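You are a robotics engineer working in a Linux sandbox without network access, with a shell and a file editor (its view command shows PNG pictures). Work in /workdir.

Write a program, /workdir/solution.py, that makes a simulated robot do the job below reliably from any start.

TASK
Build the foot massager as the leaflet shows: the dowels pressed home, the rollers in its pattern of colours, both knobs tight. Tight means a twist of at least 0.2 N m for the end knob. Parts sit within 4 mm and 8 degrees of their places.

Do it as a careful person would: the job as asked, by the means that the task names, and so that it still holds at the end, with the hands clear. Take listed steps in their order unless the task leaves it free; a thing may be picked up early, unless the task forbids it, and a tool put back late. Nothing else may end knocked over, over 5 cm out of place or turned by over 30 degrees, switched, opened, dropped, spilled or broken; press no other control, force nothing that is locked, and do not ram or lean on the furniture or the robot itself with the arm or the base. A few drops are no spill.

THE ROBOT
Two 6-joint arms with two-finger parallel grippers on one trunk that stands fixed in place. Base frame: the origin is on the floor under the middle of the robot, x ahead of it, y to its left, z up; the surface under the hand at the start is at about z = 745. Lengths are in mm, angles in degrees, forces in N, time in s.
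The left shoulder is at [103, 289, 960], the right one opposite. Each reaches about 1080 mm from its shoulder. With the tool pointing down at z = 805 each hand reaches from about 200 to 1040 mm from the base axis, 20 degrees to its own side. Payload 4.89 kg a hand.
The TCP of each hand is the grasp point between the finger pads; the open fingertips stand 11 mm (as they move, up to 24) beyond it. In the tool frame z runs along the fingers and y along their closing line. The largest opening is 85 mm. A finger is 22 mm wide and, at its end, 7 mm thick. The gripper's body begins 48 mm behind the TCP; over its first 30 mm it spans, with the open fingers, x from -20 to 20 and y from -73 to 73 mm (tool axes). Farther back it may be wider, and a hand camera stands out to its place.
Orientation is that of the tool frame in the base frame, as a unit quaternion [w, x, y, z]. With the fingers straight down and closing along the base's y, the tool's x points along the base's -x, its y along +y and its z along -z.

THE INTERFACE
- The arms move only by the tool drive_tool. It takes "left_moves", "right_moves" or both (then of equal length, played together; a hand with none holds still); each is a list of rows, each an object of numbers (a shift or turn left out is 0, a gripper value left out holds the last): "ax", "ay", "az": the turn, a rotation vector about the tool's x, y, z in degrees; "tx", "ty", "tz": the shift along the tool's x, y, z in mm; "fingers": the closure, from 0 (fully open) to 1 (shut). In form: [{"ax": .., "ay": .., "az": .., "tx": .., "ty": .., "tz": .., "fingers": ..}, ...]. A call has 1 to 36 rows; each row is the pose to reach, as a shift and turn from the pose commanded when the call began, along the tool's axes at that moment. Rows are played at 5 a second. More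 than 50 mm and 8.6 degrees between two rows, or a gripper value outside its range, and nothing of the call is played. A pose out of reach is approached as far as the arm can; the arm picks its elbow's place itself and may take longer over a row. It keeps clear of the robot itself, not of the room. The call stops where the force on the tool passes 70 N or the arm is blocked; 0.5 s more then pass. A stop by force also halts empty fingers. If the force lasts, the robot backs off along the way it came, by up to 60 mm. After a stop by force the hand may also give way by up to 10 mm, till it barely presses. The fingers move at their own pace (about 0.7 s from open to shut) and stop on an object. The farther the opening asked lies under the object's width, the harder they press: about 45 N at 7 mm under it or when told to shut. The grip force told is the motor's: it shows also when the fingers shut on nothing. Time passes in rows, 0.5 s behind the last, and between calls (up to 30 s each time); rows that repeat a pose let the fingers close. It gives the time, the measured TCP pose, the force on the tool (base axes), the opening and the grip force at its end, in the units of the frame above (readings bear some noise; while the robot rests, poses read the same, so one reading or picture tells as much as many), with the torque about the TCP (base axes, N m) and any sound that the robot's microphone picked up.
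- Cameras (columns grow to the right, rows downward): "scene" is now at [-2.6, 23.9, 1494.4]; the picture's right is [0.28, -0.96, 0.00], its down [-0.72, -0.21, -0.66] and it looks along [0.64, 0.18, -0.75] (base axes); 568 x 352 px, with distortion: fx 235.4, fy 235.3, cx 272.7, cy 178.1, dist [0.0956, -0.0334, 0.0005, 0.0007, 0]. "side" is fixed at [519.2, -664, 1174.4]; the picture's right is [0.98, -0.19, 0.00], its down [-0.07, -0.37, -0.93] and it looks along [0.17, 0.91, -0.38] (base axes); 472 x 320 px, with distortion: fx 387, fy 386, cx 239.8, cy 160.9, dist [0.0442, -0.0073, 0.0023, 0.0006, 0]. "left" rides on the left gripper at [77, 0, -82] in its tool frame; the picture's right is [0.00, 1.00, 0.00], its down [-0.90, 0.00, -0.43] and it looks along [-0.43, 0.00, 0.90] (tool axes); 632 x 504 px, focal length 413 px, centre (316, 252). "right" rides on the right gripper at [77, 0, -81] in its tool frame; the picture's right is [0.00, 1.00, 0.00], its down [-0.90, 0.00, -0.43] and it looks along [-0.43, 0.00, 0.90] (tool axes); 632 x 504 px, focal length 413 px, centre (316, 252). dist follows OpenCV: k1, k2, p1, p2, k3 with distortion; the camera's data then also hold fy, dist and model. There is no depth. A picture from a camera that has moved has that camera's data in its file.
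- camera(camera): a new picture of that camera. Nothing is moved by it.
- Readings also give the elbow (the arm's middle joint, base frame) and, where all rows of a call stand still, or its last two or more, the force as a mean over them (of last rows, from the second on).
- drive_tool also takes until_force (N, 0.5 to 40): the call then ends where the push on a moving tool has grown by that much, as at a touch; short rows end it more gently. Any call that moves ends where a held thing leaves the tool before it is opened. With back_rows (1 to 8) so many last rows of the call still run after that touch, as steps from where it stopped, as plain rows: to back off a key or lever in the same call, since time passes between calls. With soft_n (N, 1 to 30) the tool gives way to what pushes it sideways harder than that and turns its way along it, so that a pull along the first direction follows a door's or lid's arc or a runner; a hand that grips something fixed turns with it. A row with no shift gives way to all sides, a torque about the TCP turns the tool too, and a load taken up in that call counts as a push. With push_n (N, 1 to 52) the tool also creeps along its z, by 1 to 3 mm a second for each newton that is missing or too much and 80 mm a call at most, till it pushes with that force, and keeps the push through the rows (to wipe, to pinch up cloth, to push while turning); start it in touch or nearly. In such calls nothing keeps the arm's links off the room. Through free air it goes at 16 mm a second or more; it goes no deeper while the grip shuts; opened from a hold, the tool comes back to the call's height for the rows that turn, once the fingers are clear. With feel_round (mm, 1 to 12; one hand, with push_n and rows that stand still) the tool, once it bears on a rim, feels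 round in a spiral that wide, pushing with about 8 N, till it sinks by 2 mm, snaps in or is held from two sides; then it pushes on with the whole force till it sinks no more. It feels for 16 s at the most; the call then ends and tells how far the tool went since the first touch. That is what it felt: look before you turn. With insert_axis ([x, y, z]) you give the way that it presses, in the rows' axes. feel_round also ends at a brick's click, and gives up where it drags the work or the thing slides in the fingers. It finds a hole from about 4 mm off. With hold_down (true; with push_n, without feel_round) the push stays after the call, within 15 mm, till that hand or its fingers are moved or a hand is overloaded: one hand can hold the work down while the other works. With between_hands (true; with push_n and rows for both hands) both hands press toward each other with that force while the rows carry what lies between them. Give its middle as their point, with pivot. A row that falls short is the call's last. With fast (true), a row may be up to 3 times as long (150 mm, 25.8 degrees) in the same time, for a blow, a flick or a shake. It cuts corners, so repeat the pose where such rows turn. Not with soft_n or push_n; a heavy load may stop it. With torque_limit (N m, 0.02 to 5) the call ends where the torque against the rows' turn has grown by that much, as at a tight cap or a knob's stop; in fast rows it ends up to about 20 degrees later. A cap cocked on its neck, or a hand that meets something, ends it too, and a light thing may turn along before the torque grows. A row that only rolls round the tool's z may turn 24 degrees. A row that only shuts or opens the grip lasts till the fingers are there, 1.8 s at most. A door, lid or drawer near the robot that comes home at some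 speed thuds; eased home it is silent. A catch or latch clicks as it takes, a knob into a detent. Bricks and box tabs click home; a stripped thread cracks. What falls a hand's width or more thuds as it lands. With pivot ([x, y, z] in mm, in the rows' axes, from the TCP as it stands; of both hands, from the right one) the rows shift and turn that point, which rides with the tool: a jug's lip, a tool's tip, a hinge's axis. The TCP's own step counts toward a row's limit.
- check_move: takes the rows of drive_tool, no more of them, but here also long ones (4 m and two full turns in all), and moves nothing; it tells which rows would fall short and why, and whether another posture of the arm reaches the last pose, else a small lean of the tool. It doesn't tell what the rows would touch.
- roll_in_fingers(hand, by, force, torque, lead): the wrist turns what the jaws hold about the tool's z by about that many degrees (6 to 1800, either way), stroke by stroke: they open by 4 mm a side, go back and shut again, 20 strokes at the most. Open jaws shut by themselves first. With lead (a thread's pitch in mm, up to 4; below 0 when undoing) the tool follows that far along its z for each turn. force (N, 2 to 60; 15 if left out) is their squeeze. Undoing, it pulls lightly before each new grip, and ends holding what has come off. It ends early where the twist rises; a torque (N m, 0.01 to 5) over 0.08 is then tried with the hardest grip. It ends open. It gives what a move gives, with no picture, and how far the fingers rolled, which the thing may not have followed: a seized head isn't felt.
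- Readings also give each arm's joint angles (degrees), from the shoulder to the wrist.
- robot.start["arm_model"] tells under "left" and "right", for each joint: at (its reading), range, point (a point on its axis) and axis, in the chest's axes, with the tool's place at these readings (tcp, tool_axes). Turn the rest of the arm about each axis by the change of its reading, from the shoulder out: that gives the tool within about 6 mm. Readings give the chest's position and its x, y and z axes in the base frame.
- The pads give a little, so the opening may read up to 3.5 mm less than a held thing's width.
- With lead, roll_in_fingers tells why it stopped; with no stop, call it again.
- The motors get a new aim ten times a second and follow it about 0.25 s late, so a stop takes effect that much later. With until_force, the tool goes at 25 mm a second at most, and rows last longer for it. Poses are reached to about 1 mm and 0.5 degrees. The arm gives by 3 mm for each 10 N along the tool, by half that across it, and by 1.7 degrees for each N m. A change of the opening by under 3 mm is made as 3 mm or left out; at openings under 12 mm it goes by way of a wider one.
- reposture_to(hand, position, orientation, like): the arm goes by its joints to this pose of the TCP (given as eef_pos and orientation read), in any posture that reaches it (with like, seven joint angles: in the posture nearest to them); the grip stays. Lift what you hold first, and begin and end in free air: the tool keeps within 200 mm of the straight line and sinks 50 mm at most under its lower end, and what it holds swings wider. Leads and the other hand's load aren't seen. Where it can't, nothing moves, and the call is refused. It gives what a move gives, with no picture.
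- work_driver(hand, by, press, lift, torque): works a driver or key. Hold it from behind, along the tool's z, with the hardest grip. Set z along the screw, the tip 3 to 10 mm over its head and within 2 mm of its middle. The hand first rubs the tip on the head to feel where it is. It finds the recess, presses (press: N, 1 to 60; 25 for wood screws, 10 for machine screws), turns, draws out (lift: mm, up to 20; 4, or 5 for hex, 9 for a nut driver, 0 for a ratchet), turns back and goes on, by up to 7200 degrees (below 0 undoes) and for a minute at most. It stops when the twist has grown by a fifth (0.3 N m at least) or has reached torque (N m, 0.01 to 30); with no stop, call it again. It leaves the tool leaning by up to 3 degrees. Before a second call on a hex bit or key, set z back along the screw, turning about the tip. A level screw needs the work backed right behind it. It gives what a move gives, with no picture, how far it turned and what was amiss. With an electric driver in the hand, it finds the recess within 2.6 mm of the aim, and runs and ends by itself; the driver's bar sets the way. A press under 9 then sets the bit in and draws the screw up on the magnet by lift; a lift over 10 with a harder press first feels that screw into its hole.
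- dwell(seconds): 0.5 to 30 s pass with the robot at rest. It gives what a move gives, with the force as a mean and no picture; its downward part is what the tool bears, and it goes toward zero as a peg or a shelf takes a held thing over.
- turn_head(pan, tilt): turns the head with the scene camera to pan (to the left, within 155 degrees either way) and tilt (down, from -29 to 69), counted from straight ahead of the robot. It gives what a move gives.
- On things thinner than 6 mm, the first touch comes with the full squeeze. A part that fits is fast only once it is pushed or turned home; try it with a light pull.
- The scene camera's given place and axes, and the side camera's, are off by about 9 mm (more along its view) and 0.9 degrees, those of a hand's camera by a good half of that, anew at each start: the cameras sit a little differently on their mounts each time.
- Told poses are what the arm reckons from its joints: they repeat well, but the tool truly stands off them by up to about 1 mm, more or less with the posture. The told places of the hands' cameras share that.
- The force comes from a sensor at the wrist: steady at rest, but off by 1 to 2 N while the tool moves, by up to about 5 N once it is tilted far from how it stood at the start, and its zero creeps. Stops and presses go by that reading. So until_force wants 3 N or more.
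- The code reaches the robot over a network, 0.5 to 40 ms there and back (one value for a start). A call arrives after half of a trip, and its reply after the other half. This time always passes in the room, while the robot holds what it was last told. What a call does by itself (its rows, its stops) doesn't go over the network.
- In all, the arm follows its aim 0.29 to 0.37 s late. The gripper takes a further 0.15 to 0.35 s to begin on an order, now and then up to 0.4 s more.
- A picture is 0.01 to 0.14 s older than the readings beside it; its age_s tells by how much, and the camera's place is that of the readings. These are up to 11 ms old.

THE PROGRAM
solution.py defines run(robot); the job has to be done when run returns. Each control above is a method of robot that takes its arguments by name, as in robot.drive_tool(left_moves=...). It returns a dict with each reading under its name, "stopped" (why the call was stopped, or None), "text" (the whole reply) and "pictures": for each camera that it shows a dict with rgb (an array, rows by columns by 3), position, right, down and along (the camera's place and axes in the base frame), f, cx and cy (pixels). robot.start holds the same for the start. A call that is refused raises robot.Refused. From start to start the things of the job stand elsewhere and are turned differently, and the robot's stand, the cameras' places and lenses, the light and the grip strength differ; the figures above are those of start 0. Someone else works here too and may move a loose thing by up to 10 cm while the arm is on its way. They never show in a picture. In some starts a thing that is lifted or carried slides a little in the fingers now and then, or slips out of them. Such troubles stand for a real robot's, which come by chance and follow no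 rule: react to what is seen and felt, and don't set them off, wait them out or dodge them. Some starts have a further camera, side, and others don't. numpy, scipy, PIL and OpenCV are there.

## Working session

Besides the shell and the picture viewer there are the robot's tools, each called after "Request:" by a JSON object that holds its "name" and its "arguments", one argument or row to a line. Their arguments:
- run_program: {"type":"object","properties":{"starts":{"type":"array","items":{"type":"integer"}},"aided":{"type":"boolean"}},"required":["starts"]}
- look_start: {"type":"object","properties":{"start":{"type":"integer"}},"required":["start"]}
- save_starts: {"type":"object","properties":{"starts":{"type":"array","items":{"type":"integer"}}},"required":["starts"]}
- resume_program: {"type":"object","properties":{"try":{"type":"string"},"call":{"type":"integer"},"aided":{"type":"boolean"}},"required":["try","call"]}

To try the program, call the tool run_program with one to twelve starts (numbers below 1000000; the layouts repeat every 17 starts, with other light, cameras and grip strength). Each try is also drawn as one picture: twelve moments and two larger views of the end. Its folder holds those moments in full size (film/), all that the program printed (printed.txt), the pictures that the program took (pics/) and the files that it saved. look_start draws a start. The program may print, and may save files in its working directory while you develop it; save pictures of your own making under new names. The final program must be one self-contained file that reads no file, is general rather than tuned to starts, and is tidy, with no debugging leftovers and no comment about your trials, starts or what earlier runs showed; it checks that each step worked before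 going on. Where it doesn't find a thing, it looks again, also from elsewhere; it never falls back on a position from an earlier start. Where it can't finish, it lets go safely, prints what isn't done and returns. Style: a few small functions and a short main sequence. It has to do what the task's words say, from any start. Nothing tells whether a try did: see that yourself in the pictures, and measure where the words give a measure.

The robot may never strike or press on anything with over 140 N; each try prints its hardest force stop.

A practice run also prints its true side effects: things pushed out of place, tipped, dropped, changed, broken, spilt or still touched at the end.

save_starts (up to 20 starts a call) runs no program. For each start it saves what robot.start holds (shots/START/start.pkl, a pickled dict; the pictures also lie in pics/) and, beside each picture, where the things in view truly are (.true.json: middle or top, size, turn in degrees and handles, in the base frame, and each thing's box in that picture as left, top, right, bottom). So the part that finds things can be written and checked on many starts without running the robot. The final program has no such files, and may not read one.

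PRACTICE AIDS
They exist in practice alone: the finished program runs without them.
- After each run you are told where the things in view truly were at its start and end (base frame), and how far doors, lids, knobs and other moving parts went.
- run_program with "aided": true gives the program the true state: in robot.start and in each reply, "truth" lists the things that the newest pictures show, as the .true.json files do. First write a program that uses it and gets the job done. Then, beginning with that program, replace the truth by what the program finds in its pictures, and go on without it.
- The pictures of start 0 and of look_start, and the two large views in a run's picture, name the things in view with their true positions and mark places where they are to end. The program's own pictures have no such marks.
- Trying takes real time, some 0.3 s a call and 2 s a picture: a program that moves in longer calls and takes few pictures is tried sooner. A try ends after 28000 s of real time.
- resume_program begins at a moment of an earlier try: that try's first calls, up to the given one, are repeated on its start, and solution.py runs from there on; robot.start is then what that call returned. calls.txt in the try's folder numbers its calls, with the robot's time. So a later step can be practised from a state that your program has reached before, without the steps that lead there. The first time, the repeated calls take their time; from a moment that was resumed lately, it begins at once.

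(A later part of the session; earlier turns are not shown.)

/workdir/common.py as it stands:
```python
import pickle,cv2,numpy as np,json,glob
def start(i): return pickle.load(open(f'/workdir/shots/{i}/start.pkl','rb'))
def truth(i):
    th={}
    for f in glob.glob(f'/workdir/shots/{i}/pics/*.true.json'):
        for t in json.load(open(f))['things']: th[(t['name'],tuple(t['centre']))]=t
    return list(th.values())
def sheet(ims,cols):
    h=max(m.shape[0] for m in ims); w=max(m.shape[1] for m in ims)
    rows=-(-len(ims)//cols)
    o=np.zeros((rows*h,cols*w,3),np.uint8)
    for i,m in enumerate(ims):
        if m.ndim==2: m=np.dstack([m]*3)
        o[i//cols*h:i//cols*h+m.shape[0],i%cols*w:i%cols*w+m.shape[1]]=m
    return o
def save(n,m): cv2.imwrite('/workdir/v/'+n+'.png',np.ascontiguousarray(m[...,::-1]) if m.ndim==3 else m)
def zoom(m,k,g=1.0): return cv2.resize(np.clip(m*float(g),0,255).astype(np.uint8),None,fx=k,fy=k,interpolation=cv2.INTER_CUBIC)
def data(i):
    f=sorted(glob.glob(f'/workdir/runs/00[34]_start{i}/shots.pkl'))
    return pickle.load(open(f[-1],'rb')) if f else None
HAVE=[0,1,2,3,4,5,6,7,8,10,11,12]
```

```bash
cd /workdir; cat runs/006_start0/log.txt
```

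```text
down t 13.0 [811.6 -20.1 888. ] F [-0.2 -0.1  0. ] M [0.01, -0.02, 0.0] gap 38.3 0.0 None []
grip t 14.9 [812.  -20.1 888.3] F [ 0.  -0.7  0.7] M [-0.05, 0.01, 0.01] gap 11.6 45.1 None []
lift t 16.8 [810.9 -19.1 959.7] F [ 0.4  0.  -0.6] M [-0.02, 0.02, -0.02] gap 11.6 45.1 None []
fine t 22.8 [680.2 192.3 915.5] F [ 0.  -0.2 -0.3] M [0.01, -0.02, 0.0] gap 11.6 44.9 None []
touch t 24.5 [680.9 191.6 900. ] F [ 0.1 -0.1  0.8] M [0.0, -0.01, -0.01] gap 11.6 44.7 stopped in row 6 (left hand): the force on the tool changed by as much as was asked; the commanded pose now lies on the row's line, as far along as the tool got ["stopped in row 6 (left hand): the force on the tool changed by as much as was asked; the commanded pose now lies on the row's line, as far along as the tool got"]
push15 t 41.8 [681.5 189.1 899.6] F [-0.5  1.6  7.8] M [0.13, 0.11, 0.0] gap 11.6 44.4 None ['the left tool went since the first touch: [0.7, -2.7, -0.6]']
push30 t 44.1 [682.4 188.  896.5] F [-2.6  0.6 25. ] M [0.06, 0.35, -0.01] gap 11.6 45.1 None []
push45 t 46.4 [682.3 188.  870.1] F [-3.8  0.2 27.6] M [0.0, 0.37, 0.01] gap 11.6 45.2 None []
push52 t 48.7 [682.9 188.1 858.1] F [-8.5  1.7 51.6] M [-0.02, 0.83, -0.02] gap 11.6 44.7 None []
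open t 51.3 [686.5 187.4 857.8] F [-0.4  0.6 47.6] M [-0.07, 0.01, 0.01] gap 34.3 0.1 None []
down t 61.4 [811.3 -75.3 888.3] F [0.3 0.3 0.3] M [-0.06, 0.05, -0.01] gap 38.3 0.1 None []
grip t 63.2 [811.  -75.4 888.3] F [0.5 0.2 0.7] M [0.08, 0.04, 0.01] gap 11.6 44.9 None []
lift t 65.2 [810.9 -75.5 959.5] F [ 0.5 -0.2  0. ] M [0.0, 0.05, -0.01] gap 11.6 44.7 None []
fine t 70.1 [680.1 137.9 915.2] F [ 0.5 -0.3  0.2] M [0.03, 0.07, -0.02] gap 11.6 44.6 None []
touch t 72.0 [680.6 137.8 897.2] F [ 0.9  0.1 -1.7] M [-0.08, 0.01, -0.05] gap 11.6 45.0 stopped in row 6 (left hand): the force on the tool changed by as much as was asked; the commanded pose now lies on the row's line, as far along as the tool got ["stopped in row 6 (left hand): the force on the tool changed by as much as was asked; the commanded pose now lies on the row's line, as far along as the tool got"]
push15 t 89.3 [682.4 139.2 893. ] F [ 0.1 -0.5  8.9] M [0.04, 0.05, -0.09] gap 11.6 44.4 None ['the left tool went since the first touch: [1.4, 1.3, -3.9]']
push30 t 91.6 [686.9 137.7 888.4] F [-1.1 -0.4 28.2] M [-0.06, 0.27, -0.02] gap 11.6 44.8 None ['heard: snap']
push45 t 93.9 [689.7 136.4 880.7] F [-4.3  0.9 39.2] M [-0.09, 0.12, -0.01] gap 11.6 44.6 None []
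push52 t 96.2 [696.  134.6 853.8] F [-7.6  2.6 39.9] M [-0.1, 0.33, -0.1] gap 11.6 44.6 None []
open t 98.8 [697.3 136.2 847.4] F [-1.1  5.4 27.5] M [-0.3, 0.21, -0.1] gap 33.7 0.2 None []
grip t 110.3 [607.5 498.7 778.8] F [-0.3 -0.1 -0.2] M [0.01, -0.03, 0.0] gap 37.6 44.7 None []
over t 118.5 [680.6 192.1 935.1] F [-0.1  0.  -0.5] M [-0.01, -0.02, -0.02] gap 37.6 44.3 None []
thread err 0 t 122.8 [679.7 191.7 850.8] F [ 0.2 -0.2 -0.4] M [0.03, 0.04, 0.02] gap 37.6 44.0 None []
open t 124.5 [679.7 191.7 850.7] F [-0.3  0.1 -0.4] M [-0.04, -0.04, 0.01] gap 51.5 0.2 None []
grip t 135.8 [513.6 243.9 779.1] F [-0.4  0.   0. ] M [-0.01, -0.08, 0.01] gap 38.3 44.6 None []
over t 143.9 [679.8 138.  935.5] F [-0.1  0.  -0.7] M [-0.04, -0.02, -0.01] gap 38.3 44.0 None []
thread err 0 t 145.2 [680.  137.7 929.2] F [0.2 0.2 0.8] M [-0.01, -0.02, -0.02] gap 38.3 44.7 stopped in row 2 (left hand): the force on the tool changed by as much as was asked; the commanded pose now lies on the row's line, as far along as the tool got ["stopped in row 2 (left hand): the force on the tool changed by as much as was asked; the commanded pose now lies on the row's line, as far along as the tool got"]
open t 146.9 [680.4 137.8 929. ] F [-0.1 -0.3 -0.3] M [0.03, -0.01, -0.01] gap 51.2 0.1 None []
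grip t 157.9 [589.8 336.8 798.5] F [-7.3  3.6 28.4] M [-0.17, 0.42, 0.06] gap 13.9 14.1 stopped in row 6 (left hand): the held thing left the tool; the commanded pose is now the measured one ['stopped in row 6 (left hand): the held thing left the tool; the commanded pose is now the measured one']
over t 165.6 [680.  193.2 935.6] F [0.  0.4 0.4] M [-0.09, -0.01, -0.02] gap 0.0 36.4 None []
thread err 1.5 t 170.0 [680.6 193.  850.8] F [-0.5 -0.3  0.5] M [0.04, -0.08, 0.02] gap 0.0 35.5 None []
open t 171.7 [680.5 193.1 850.8] F [-0.3 -0.4  0.1] M [0.04, -0.05, 0.0] gap 51.2 0.1 None []
grip t 183.2 [ 638.6 -114.6  779. ] F [-0.1 -0.4  0.2] M [0.05, -0.02, -0.01] gap 38.9 44.1 None []
over t 191.1 [680.4 140.4 934.8] F [ 0.2  0.1 -0.5] M [-0.02, 0.04, 0.02] gap 38.9 44.5 None []
thread err 2.5 t 192.4 [680.4 140.3 928.8] F [-0.2 -0.3  0.4] M [0.04, -0.03, -0.02] gap 38.9 44.2 stopped in row 2 (left hand): the force on the tool changed by as much as was asked; the commanded pose now lies on the row's line, as far along as the tool got ["stopped in row 2 (left hand): the force on the tool changed by as much as was asked; the commanded pose now lies on the row's line, as far along as the tool got"]
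open t 194.1 [680.3 141.3 929.1] F [-0.1 -0.2 -0.4] M [0.01, -0.01, 0.01] gap 51.2 0.0 None []
grip t 204.8 [554.4  96.  788.9] F [ 0.  -0.3 -0.1] M [0.04, 0.0, -0.01] gap 38.9 44.7 None []
over t 212.8 [679.9 245.7 960.4] F [ 0.1 -0.3 -0.1] M [0.03, 0.01, -0.01] gap 38.9 44.7 None []
thread err 0 t 215.2 [680.3 246.  926. ] F [ 0.  -0.7 -1.3] M [0.09, 0.01, -0.01] gap 38.9 44.5 stopped in row 5 (left hand): the force on the tool changed by as much as was asked; the commanded pose now lies on the row's line, as far along as the tool got ["stopped in row 5 (left hand): the force on the tool changed by as much as was asked; the commanded pose now lies on the row's line, as far along as the tool got"]
open t 216.9 [680.1 245.9 926.3] F [ 0.2 -0.1 -0.5] M [0.03, 0.03, -0.01] gap 51.5 0.1 None []
grip t 227.6 [675.  421.1 788.2] F [ 0.   0.  -0.1] M [0.0, 0.01, 0.0] gap 0.0 32.7 None []
over t 235.8 [680.3  86.7 961.2] F [-0.1  0.3 -0.3] M [-0.04, -0.01, 0.01] gap 0.0 32.4 None []
thread err 2 t 237.9 [680.5  86.1 933.3] F [-0.1 -0.4  1.1] M [0.05, 0.02, 0.0] gap 0.0 32.3 stopped in row 5 (left hand): the force on the tool changed by as much as was asked; the commanded pose now lies on the row's line, as far along as the tool got ["stopped in row 5 (left hand): the force on the tool changed by as much as was asked; the commanded pose now lies on the row's line, as far along as the tool got"]
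open t 239.7 [680.4  86.1 933.3] F [ 0.  -0.4 -0.4] M [0.04, 0.01, 0.01] gap 50.8 0.1 None []
```

```bash
cd /workdir; python3 -c "
from common import *
S=pickle.load(open('runs/006_start0/shots.pkl','rb'))
print([(i,p['tag']) for i,p in enumerate(S)][:24])
save('a',sheet([zoom(S[i]['rgb'],.74,1.3) for i in (0,2,3,4,5,8,9,10,11,13,15,16)],4))
"
```

```text
[(0, 'dowel_above'), (1, 'dowel_gripped'), (2, 'dowel_held'), (3, 'dowel_over'), (4, 'dowel_in'), (5, 'after'), (6, 'dowel_above'), (7, 'dowel_gripped'), (8, 'dowel_held'), (9, 'dowel_over'), (10, 'dowel_in'), (11, 'after'), (12, 'roller_above'), (13, 'roller_gripped'), (14, 'roller_held'), (15, 'roller_frame'), (16, 'roller_over'), (17, 'roller_down'), (18, 'after'), (19, 'roller_above'), (20, 'roller_gripped'), (21, 'roller_held'), (22, 'roller_frame'), (23, 'roller_over')]
```

View /workdir/v/a.png

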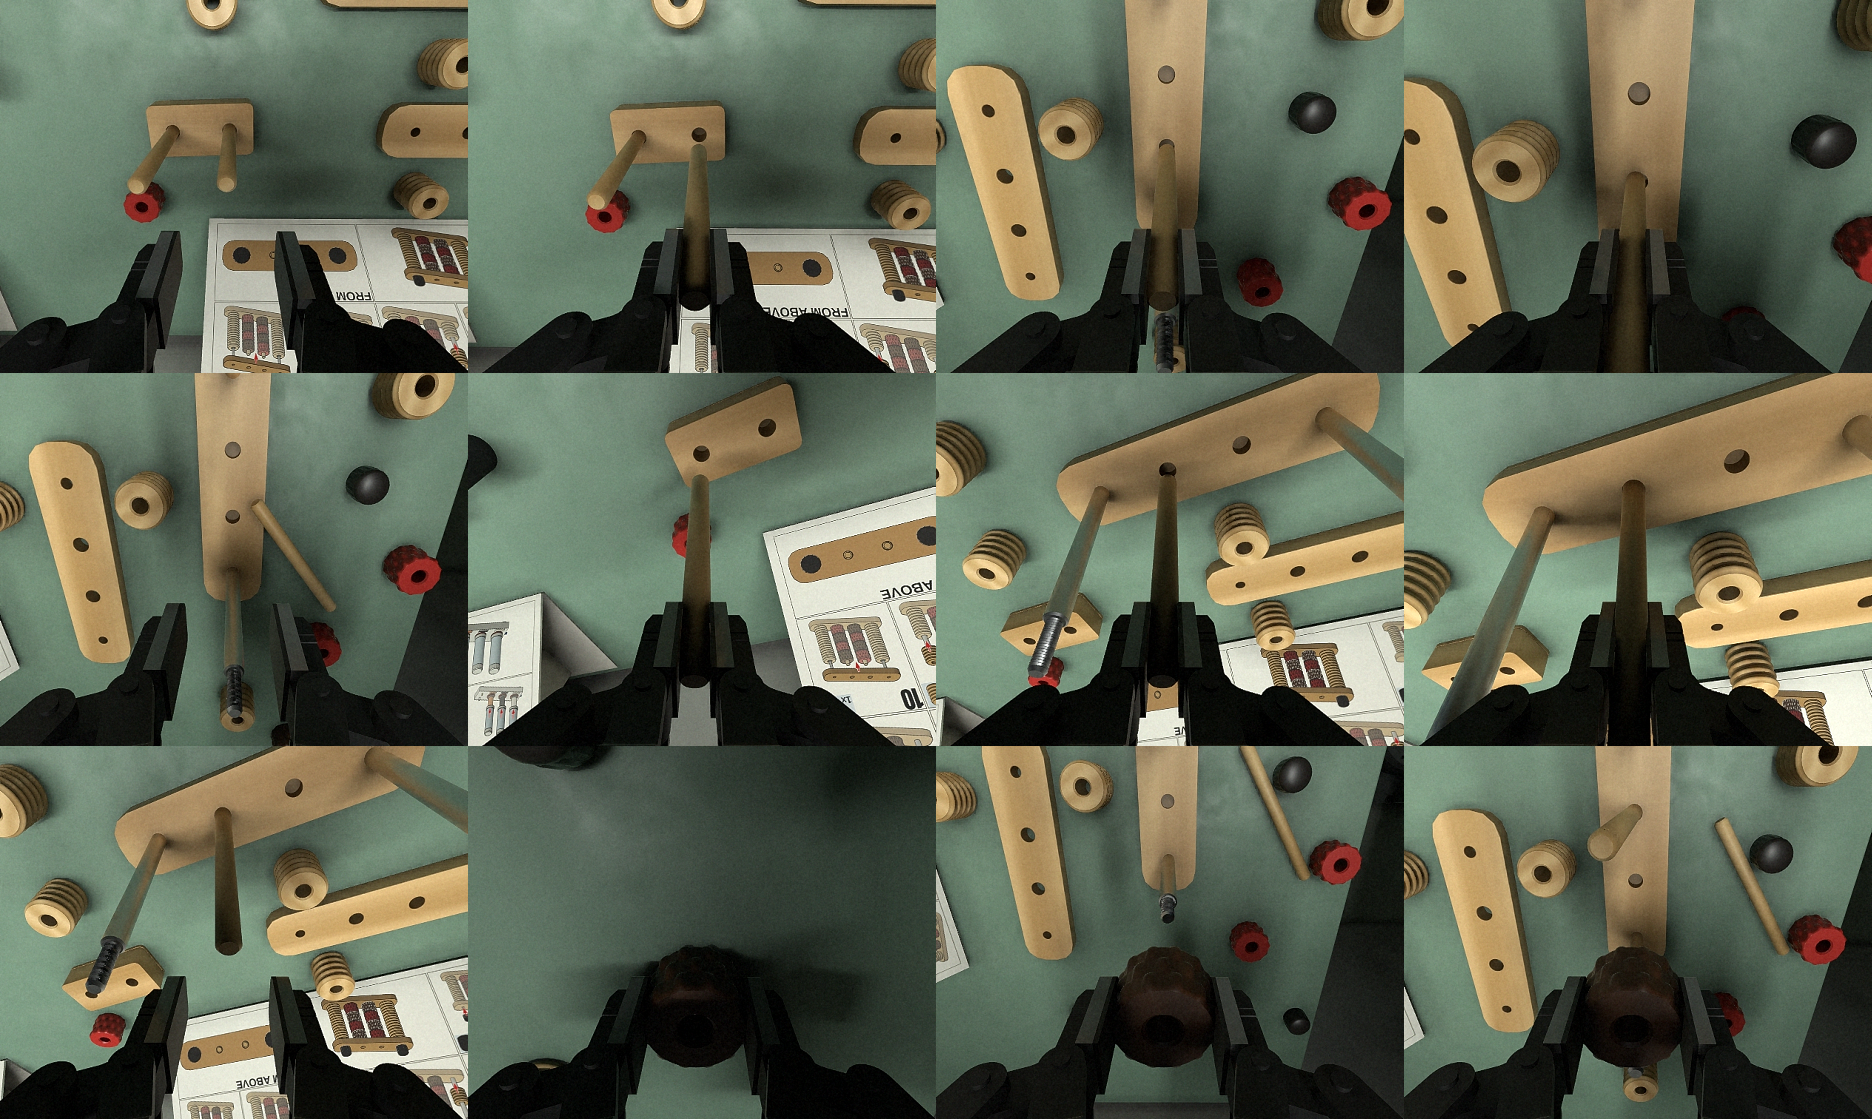

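```bash
cd /workdir
python3 -c "
from common import *
ims=[]
for i,k in ((1,3),(2,3),(5,3),(8,4),(10,5),(11,2)):
    p=data(i)[k]; m=cv2.GaussianBlur(p['rgb'].astype('f4'),(0,0),1.2)+3
    w=np.log(m[...,0]/m[...,1]); b=np.log(m[...,2]/m[...,1])
    sel=(w<-.1)&(b<.05)&(m[...,1]>40); w0,b0=np.median(w[sel]),np.median(b[sel]); print(i,w0,b0,np.percentile(m[...,1][sel],[5,50,95]))
    c=lambda x:cv2.applyColorMap(np.clip(x,0,255).astype('u1'),cv2.COLORMAP_TURBO)[...,::-1]
    ims+=[zoom(x,.5) for x in (p['rgb'],c(40+(w-w0)*300),c(128+(b-b0)*300))]
save('a',sheet(ims,6))
"
```

```text
1 -0.13936621 -0.22323471 [ 75.51370621  96.23030853 110.63806496]
2 -0.16727509 -0.1397338 [ 61.74907532 101.69741058 133.22990265]
5 -0.19187938 -0.1351429 [ 65.35367928 119.34020615 154.81505127]
8 -0.16045088 -0.14047727 [ 64.81702843 110.67494202 143.13091354]
10 -0.10486039 -0.22454083 [ 63.70904198 115.81827927 138.80077362]
11 -0.15722637 -0.14520094 [ 65.4205864  107.04733276 143.2605484 ]
```

View /workdir/v/a.png

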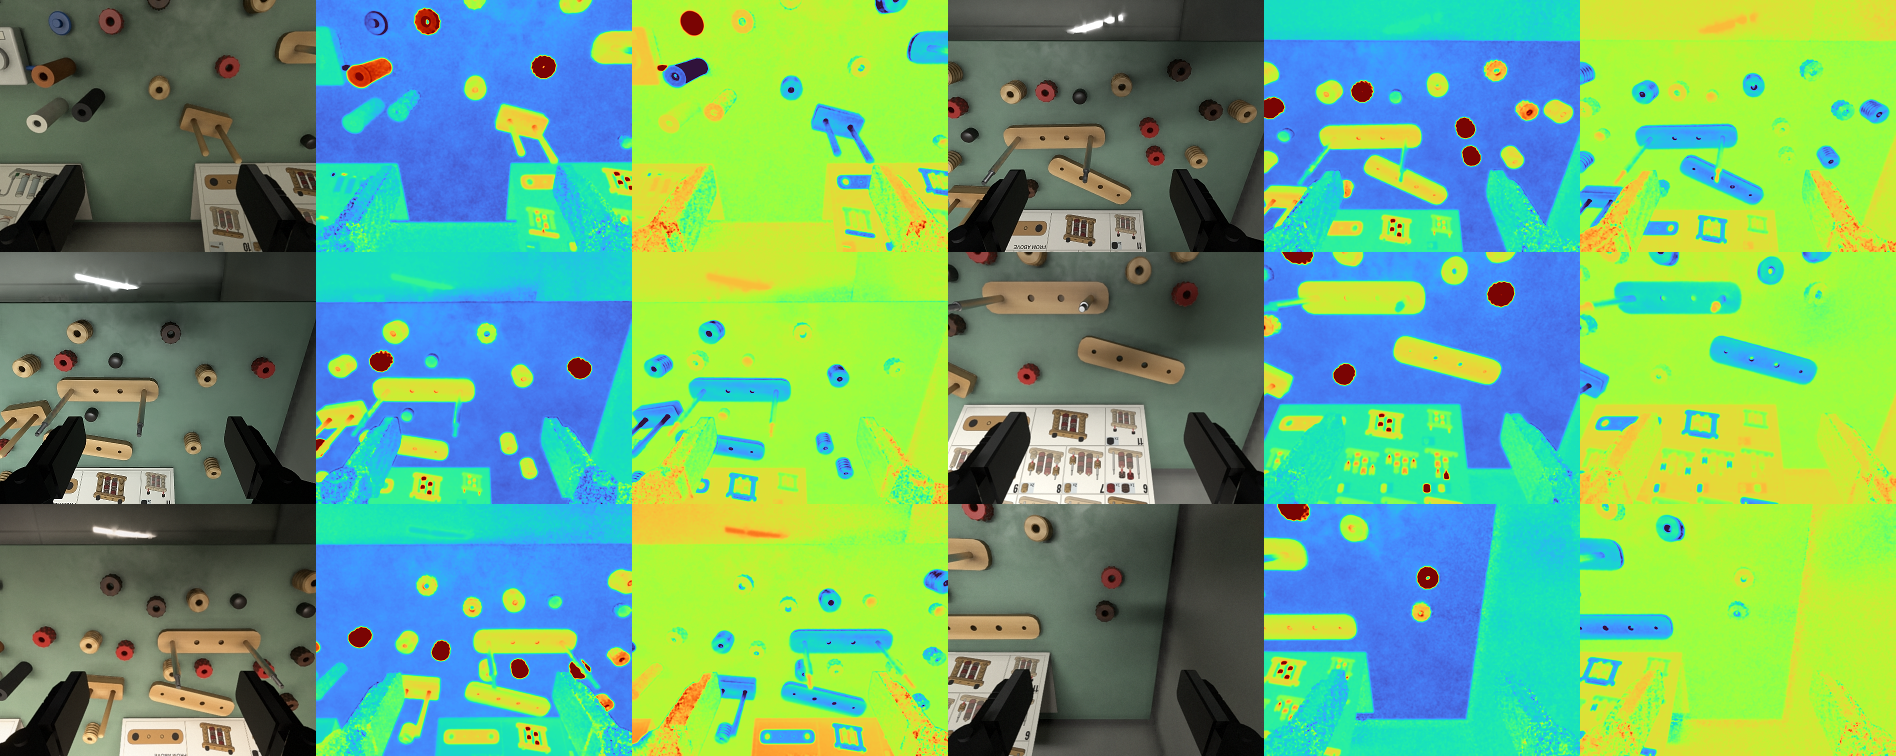

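```bash
cd /workdir
cat > vis.py <<'EOF'
import math, cv2, numpy as np
from scipy.optimize import least_squares
from scipy.spatial.transform import Rotation
UP = np.array([0., 0., 1.])
TABLE = 745.
def heading(a): return np.array([math.cos(math.radians(a)), math.sin(math.radians(a)), 0.])
def turn(v): return Rotation.from_rotvec(v, degrees=True).as_matrix()
def circle(r, z=0., x=0., n=36):
    a = np.linspace(0, 2*np.pi, n, endpoint=False)
    return np.c_[x + r*np.cos(a), r*np.sin(a), np.full(n, z)]
def slab(length, width, r, z):
    a = np.radians([0, 30, 60, 90])
    q = np.c_[length/2 - r + r*np.cos(a), width/2 - r + r*np.sin(a), np.full(4, z)]
    return np.vstack([q*[i, j, 1] for i in (1, -1) for j in (1, -1)])
BRIGHT, HOLE, DARK, WARM = np.array([[1., 0, 0], [-1, 0, 0], [0, -1, 0], [2, -2, 0]])
FRAME = [(slab(226, 54, 20, 16), BRIGHT)] + [(circle(6.2, 16, x), HOLE) for x in (-27, 27)]
RAIL = [(slab(226, 54, 20, 16), BRIGHT)] + [(circle(r, 16, x), HOLE) for r, x in ((6.8, -27), (6.8, 27), (4.8, -81), (4.8, 81))]

class Picture:
    def __init__(self, data, mount=np.zeros(6)):
        self.data = data
        self.told = np.column_stack([data['right'], data['down'], data['along']])
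        self.remount(mount)
        self.rgb = cv2.GaussianBlur(data['rgb'].astype('f4'), (0, 0), .8)
        soft = cv2.GaussianBlur(self.rgb, (0, 0), .9) + 3
        warm, blue = np.log(soft[..., 0]/soft[..., 1]), np.log(soft[..., 2]/soft[..., 1])
        lit = (soft[..., 1] > 35) & (blue < .15)
        table = lit & (warm < np.percentile(warm[lit], 8) + .07)
        self.warm, self.blue = warm - np.median(warm[table]), blue - np.median(blue[table])
        self.light = soft[..., 1]/np.median(soft[table][:, 1])
        self.seen = np.ones(warm.shape, 'u1')
    def remount(self, mount):
        self.position = self.data['position'] + self.told @ mount[:3]
        self.axes = self.told @ turn(mount[3:])
    def project(self, points):
        d = (points - self.position) @ self.axes
        uv = d[..., :2]/np.maximum(d[..., 2:], 1)
        if 'dist' in self.data:
            r2 = np.minimum((uv**2).sum(-1, keepdims=True), 2.2)
            uv = uv*(1 + self.data['dist'][0]*r2 + self.data['dist'][1]*r2**2)
        return uv*self.data['f'] + [self.data['cx'] - .5, self.data['cy'] - .5]
    def hide(self, body):
        cv2.fillConvexPoly(self.seen, cv2.convexHull(self.project(body).clip(-2000, 2000).astype('i4')), 0)
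def read(image, uv, how=cv2.INTER_LINEAR):
    return cv2.remap(image, uv.astype('f4'), None, how)

def trace(pic, local, world, cue, reach):
    uv = pic.project(world)
    i = cv2.convexHull(uv.astype('f4'), returnPoints=False)[:, 0]
    i = np.r_[i, i[0]]
    along = np.r_[0, np.cumsum(np.linalg.norm(np.diff(uv[i], axis=0), axis=1))]
    s = np.linspace(0, along[-1], int(np.clip(along[-1]/2.5, 16, 240)), endpoint=False)
    k = np.searchsorted(along, s, 'right') - 1
    t = ((s - along[k])/(along[k + 1] - along[k]))[:, None]
    a, b = i[k], i[k + 1]
    n = (uv[b] - uv[a])[:, ::-1]*[1, -1]
    n /= np.linalg.norm(n, axis=1, keepdims=True)
    p = world[a]*(1 - t) + world[b]*t
    u = pic.project(p)
    steps = np.arange(-reach - 1.5, reach + 1.6, .5)
    line = u[:, None] + n[:, None]*steps[:, None]
    rgb = read(pic.rgb, line, cv2.INTER_CUBIC)
    v = rgb @ cue
    fall = (v[:, :-4] - v[:, 4:])/(rgb.mean((1, 2))[:, None] + 10)
    steps = steps[2:-2]
    j = np.argmax(fall[:, 1:-1]*np.exp(-.5*(steps[1:-1]/reach)**2), 1) + 1
    r = np.arange(len(j))
    for _ in range(2):
        j = np.clip(j + (fall[r, j + 1] > fall[r, j]) - (fall[r, j - 1] > fall[r, j]), 1, len(steps) - 2)
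    lo, mid, hi = fall[r, j - 1], fall[r, j], fall[r, j + 1]
    off = steps[j] + .25*(lo - hi)/np.minimum(lo - 2*mid + hi, -1e-6)
    shown = read(pic.seen, line, cv2.INTER_NEAREST).all(1)
    good = shown & (mid > .08) & (mid >= lo) & (mid >= hi)
    return (local[a]*(1 - t) + local[b]*t)[good], n[good], (u + n*off[:, None])[good], shown.sum()

def flat(q):
    return turn(UP*q[3]), q[:3]
def fit(pics, shapes, q, spread, pose=flat, reaches=(8, 4, 2)):
    q0 = np.array(q, float); q = q0.copy(); spread = np.array(spread, float); bias = 0.
    for reach in reaches:
        R, p = pose(q)
        edges = [(pic, cue, *trace(pic, body, body @ R.T + p, cue, reach)) for pic in pics for body, cue in shapes]
        def misses(x):
            R, p = pose(q0 + x[1:]*spread)
            return [((pic.project(m @ R.T + p) - e)*n).sum(1) + x[0]*np.sign(cue[0] + .5*cue[1]) for pic, cue, m, n, e, _ in edges]
        def cost(x):
            m = np.concatenate(misses(x)); c = reach/4
            return np.r_[np.sign(m)*c*np.sqrt(np.log1p((m/c)**2)), x*1.]
        x = least_squares(cost, np.r_[bias, (q - q0)/spread], method='lm').x
        q, bias = q0 + x[1:]*spread, x[0]
    m = misses(x)
    return q, [(abs(a) < 1).sum()/max(e[-1], 1) for a, e in zip(m, edges)], edges, bias, np.median(abs(np.concatenate(m)))
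EOF
cat > t1.py <<'EOF'
from common import *
from vis import *
import time
np.set_printoptions(suppress=True,precision=2,linewidth=220)
def fingers(p,pic,gap=85):
    for s in (1,-1):
        for pts in ([[x,s*y,z] for x in (-14,14) for y in (gap/2-3,gap/2+17) for z in (16,-30)],[[x,s*y,z] for x in (-20,20) for y in (gap/2-3,80) for z in (-20,-55)]):
            pic.hide(np.array(pts,float)@p['R'].T+p['tcp'])
def coarse(pic,shapes,q):
    R,p=flat(q); pts=slab(200,40,10,16)@R.T+p
    best=None
    g=np.stack(np.meshgrid(np.arange(-110,111,4.),np.arange(-24,25,3.),[16.]),-1).reshape(1,-1,3)
    wood=((pic.warm>.25)&(pic.blue<-.05)).astype('f4')
    for dx in range(-16,17,2):
        for dy in range(-16,17,2):
            s=read(wood,pic.project(g@R.T+p+[dx,dy,0])).mean()-1e-4*(dx*dx+dy*dy)
            if best is None or s>best[0]: best=(s,dx,dy)
    return q+[best[1],best[2],0,0],best[0]
def calibrate(P,T,zsd=.01,models=('frame','rail')):
    pics=[Picture(p) for p in P]
    for p,pic in zip(P,pics): fingers(p,pic)
    M={'frame':FRAME,'rail':RAIL}
    Q={k:[np.array([*t['centre'][:2],745,t['yaw']]) for t in T if k in t['name']][0] for k in models}
    E=[]
    for pic in pics:
        for j,k in enumerate(models):
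            q,s=coarse(pic,M[k],Q[k])
            if s<.6: continue
            q,sup,edges,b,med=fit([pic],M[k],q,[10,10,10,3])
            if sup[0]>.5: E.append((pic,j,edges))
    x=np.r_[np.zeros(8),np.concatenate([Q[k][[0,1,3]] for k in models])]
    pose=lambda x,j:flat(np.array([x[8+3*j],x[9+3*j],745+x[7],x[10+3*j]]))
    for it in range(2):
        def res(x):
            for pic in pics: pic.remount(x[:6])
            out=[]
            for pic,j,edges in E:
                R,p=pose(x,j)
                out+=[((pic.project(m@R.T+p)-e)*n).sum(1)+x[6]*np.sign(cue[0]) for _,cue,m,n,e,_ in edges]
            return np.r_[np.concatenate(out),x[7]/zsd]
        for sc in (3,.5) if it==0 else (.5,): x=least_squares(res,x,loss='soft_l1',f_scale=sc,x_scale='jac').x
        r=res(x)
        E=[(pic,j,[(pic,cue,*trace(pic,b,b@pose(x,j)[0].T+pose(x,j)[1],cue,2.5)) for b,cue in M[models[j]]]) for pic,j,_ in E]
    return x,np.median(abs(r)),pics,E,Q
if __name__=='__main__':
    out={}
    for i in HAVE:
        for side in ('left','right'):
            P=[p for p in data(i) if p.get('side')==side]
            if len(P)<6: continue
            t=time.time(); x,m,pics,E,Q=calibrate(P,truth(i))
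            print(i,side,len(P),len(E),x[:7],'frame err',x[8:11]-Q['frame'][[0,1,3]],round(m,2),round(time.time()-t,1))
            out[i,side]=x
    pickle.dump(out,open('cal.pkl','wb'))
EOF
python3 t1.py
```

```text
0 left 13 23 [ 2.08 -1.88  1.21 -0.3  -0.01 -0.44  0.02] frame err [-1.37  0.03  0.04] 0.17 1.3
0 right 8 11 [ 5.57  2.28 -6.44 -0.35 -0.13 -0.23  0.07] frame err [-0.88  0.19 -0.03] 0.19 0.9
1 right 12 16 [-1.28  0.65  2.23 -0.18 -0.04  0.23  0.13] frame err [-0.26  0.64  0.39] 0.19 1.1
2 left 11 18 [ 3.28 -2.85 -6.89 -0.04  0.41  0.07  0.02] frame err [1.64 0.62 0.21] 0.15 1.1
3 left 11 19 [-5.24  0.59 -0.49 -0.23 -0.3  -0.14  0.19] frame err [-1.14  0.1   0.36] 0.17 1.2
3 right 6 7 [ 2.25  0.42 -4.35  0.3  -0.24 -0.22  0.1 ] frame err [-1.14 -0.02  0.3 ] 0.13 0.5
4 left 11 20 [ 1.27 -2.08 -9.76  0.32 -0.42  0.49  0.1 ] frame err [ 0.14 -1.15  0.04] 0.14 1.3
4 right 6 7 [7.31 4.94 0.46 0.21 0.03 0.27 0.08] frame err [-0.37 -0.45 -0.05] 0.11 0.6
5 left 13 21 [ 1.7   0.26 -9.    0.47  0.01 -0.04  0.02] frame err [-1.62 -1.48  0.14] 0.12 1.5
5 right 6 9 [-1.89 -1.37 -0.22 -0.3  -0.24  0.5   0.07] frame err [-2.39 -1.32  0.1 ] 0.13 0.6
6 left 11 18 [-2.19  3.49  3.54  0.64  0.24 -0.43  0.15] frame err [ 0.5  -0.78  0.04] 0.17 1.2
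7 left 11 17 [-3.3  -0.43  1.26 -0.05  0.01 -0.08  0.04] frame err [-0.49  1.87  0.3 ] 0.13 1.2
7 right 6 9 [-0.44 -0.24 -2.81 -0.16  0.09 -0.12  0.15] frame err [-0.2   0.92  0.28] 0.11 0.6
8 left 12 18 [-0.41  3.91  4.14 -0.2  -0.19 -0.08  0.2 ] frame err [-1.2   0.46 -0.04] 0.18 1.3
8 right 7 8 [-1.89  1.43  9.49 -0.22 -0.38  0.26  0.04] frame err [-0.01  0.08 -0.05] 0.1 0.9
10 left 12 19 [-2.72  0.51 -2.63  0.53  0.07  0.14  0.19] frame err [ 0.04 -0.71  0.04] 0.14 1.3
10 right 7 11 [-6.2   0.27 10.91 -0.26  0.01  0.6   0.05] frame err [-0.48 -0.33 -0.03] 0.19 0.7
11 left 13 21 [-0.93 -0.57 -4.47  0.08  0.54 -0.36  0.13] frame err [0.15 1.54 0.49] 0.2 1.5
11 right 6 7 [ -1.89   1.   -12.88  -0.06   0.08   0.41   0.06] frame err [-0.2   0.24  0.35] 0.13 0.5
12 left 12 20 [ 3.71 -2.95  8.89 -0.07 -0.11  0.17  0.13] frame err [-1.47 -2.02  0.36] 0.21 1.5
12 right 7 10 [ 0.32  4.99 -7.06  0.44 -0.59  0.08  0.08] frame err [-1.1  -1.22  0.42] 0.12 0.8
```

```bash
cd /workdir; cat > t2.py <<'EOF'
from t1 import *
C=pickle.load(open('cal.pkl','rb'))
ims=[]
for (i,side),x in C.items():
    P=[p for p in data(i) if p.get('side')==side]
    m=np.array([p['R'].T@(p['position']-p['tcp']) for p in P])
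    A=Rotation.from_matrix([p['R'].T@np.column_stack([p['right'],p['down'],p['along']]) for p in P]).mean().as_matrix()
    med=np.percentile(np.array([p['rgb'] for p in P]),70,axis=0).astype('u1')
    pic=Picture(dict(P[0],rgb=med,position=m.mean(0),right=A[:,0],down=A[:,1],along=A[:,2]),x[:6])
    def pad(s):
        a=np.radians([0,22,45,68,90]); prof=[(k*(8+3*np.cos(t)),8+3*np.sin(t)) for t in a for k in (1,-1)]+[(11,-26),(-11,-26)]
        return np.array([[xx,s*y,z] for xx,z in prof for y in (42.55,49.5)])
    pic.seen[455:]=0
    pic.seen[368:,:120]=0; pic.seen[368:,512:]=0
    q,sup,edges,b,md=fit([pic],[(pad(1),DARK),(pad(-1),DARK)],np.zeros(4),[3,3,3,.001],reaches=(6,3,2))
    print(i,side,m.mean(0),A[:,2].round(4),'fingers',q[:3],np.round(sup,2),round(b,2),round(md,2))
    if len(ims)<2:
        im=zoom(med,3,1.8)
        for e in edges:
            for u in e[4]: cv2.circle(im,tuple(((u+.5)*3).astype(int)),1,(255,0,0),-1)
            for u in pic.project(e[2]+q[:3]): cv2.circle(im,tuple(((u+.5)*3).astype(int)),1,(255,255,0),-1)
        ims.append(im[960:])
save('a',np.vstack(ims))
EOF
python3 t2.py
```

```text
0 left [ 78.05   0.04 -81.34] [-0.43 -0.    0.9 ] fingers [ 1.27 -0.1  -0.66] [0.74 0.73] 0.8 0.21
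0 right [ 77.19   0.26 -80.08] [-0.43 -0.    0.9 ] fingers [ 0.89 -0.13 -0.53] [0.78 0.67] 0.89 0.2
1 right [ 76.4   -0.25 -80.37] [-0.43  0.    0.9 ] fingers [-0.33 -0.32  0.55] [0.73 0.7 ] 0.98 0.21
2 left [ 76.03  -0.45 -81.19] [-0.43  0.    0.9 ] fingers [-0.81 -0.27 -1.22] [0.65 0.74] 0.75 0.19
3 left [ 77.87  -0.55 -81.36] [-0.43  0.    0.9 ] fingers [ 0.58 -0.08 -0.8 ] [0.69 0.84] 1.0 0.22
3 right [ 77.39  -0.14 -80.15] [-0.43  0.    0.9 ] fingers [ 0.61  0.05 -1.48] [0.73 0.72] 0.81 0.17
4 left [ 77.12  -0.73 -81.4 ] [-0.43 -0.    0.9 ] fingers [ 0.37 -1.24 -0.17] [0.87 0.73] 0.77 0.2
4 right [ 77.08  -0.17 -80.43] [-0.43 -0.    0.9 ] fingers [ 0.36 -0.22 -0.07] [0.71 0.67] 0.8 0.21
5 left [ 77.85  -0.53 -81.45] [-0.43 -0.    0.9 ] fingers [ 1.03 -0.58 -0.7 ] [0.7  0.81] 0.73 0.18
5 right [ 77.36  -0.01 -80.22] [-0.43 -0.    0.9 ] fingers [ 0.92 -0.19 -0.96] [0.76 0.84] 0.88 0.18
6 left [ 76.56  -0.65 -81.35] [-0.43  0.    0.9 ] fingers [-0.24 -0.65  0.01] [0.7  0.69] 0.96 0.22
7 left [ 77.33   0.65 -81.38] [-0.43  0.    0.9 ] fingers [ 0.26  0.56 -0.83] [0.72 0.73] 0.83 0.19
7 right [ 76.92   0.28 -80.41] [-0.43  0.    0.9 ] fingers [-0.13  0.65 -1.54] [0.73 0.74] 0.88 0.23
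8 left [ 78.09   0.3  -81.49] [-0.43 -0.    0.9 ] fingers [ 0.83  0.04 -0.33] [0.73 0.73] 1.04 0.13
8 right [ 77.08   0.35 -80.05] [-0.43 -0.    0.9 ] fingers [ 0.39  0.19 -0.31] [0.69 0.73] 0.71 0.21
10 left [ 77.11  -0.91 -81.36] [-0.43  0.    0.9 ] fingers [ 0.12 -0.81 -1.14] [0.71 0.72] 0.97 0.19
10 right [ 77.11  -0.21 -80.32] [-0.43  0.    0.9 ] fingers [ 0.54  0.3  -0.73] [0.67 0.73] 0.79 0.23
11 left [ 76.4    0.68 -81.33] [-0.43 -0.    0.9 ] fingers [-0.04  0.69 -0.7 ] [0.72 0.74] 1.0 0.23
11 right [ 76.46   0.24 -80.33] [-0.43 -0.    0.9 ] fingers [ 0.05  0.36 -1.05] [0.84 0.66] 0.73 0.17
12 left [ 77.14  -0.91 -81.38] [-0.43  0.    0.9 ] fingers [ 0.82 -1.17 -1.26] [0.97 0.73] 1.01 0.31
12 right [ 77.17  -0.25 -80.31] [-0.43  0.    0.9 ] fingers [ 1.   -0.35 -0.7 ] [0.78 0.7 ] 0.78 0.17
```

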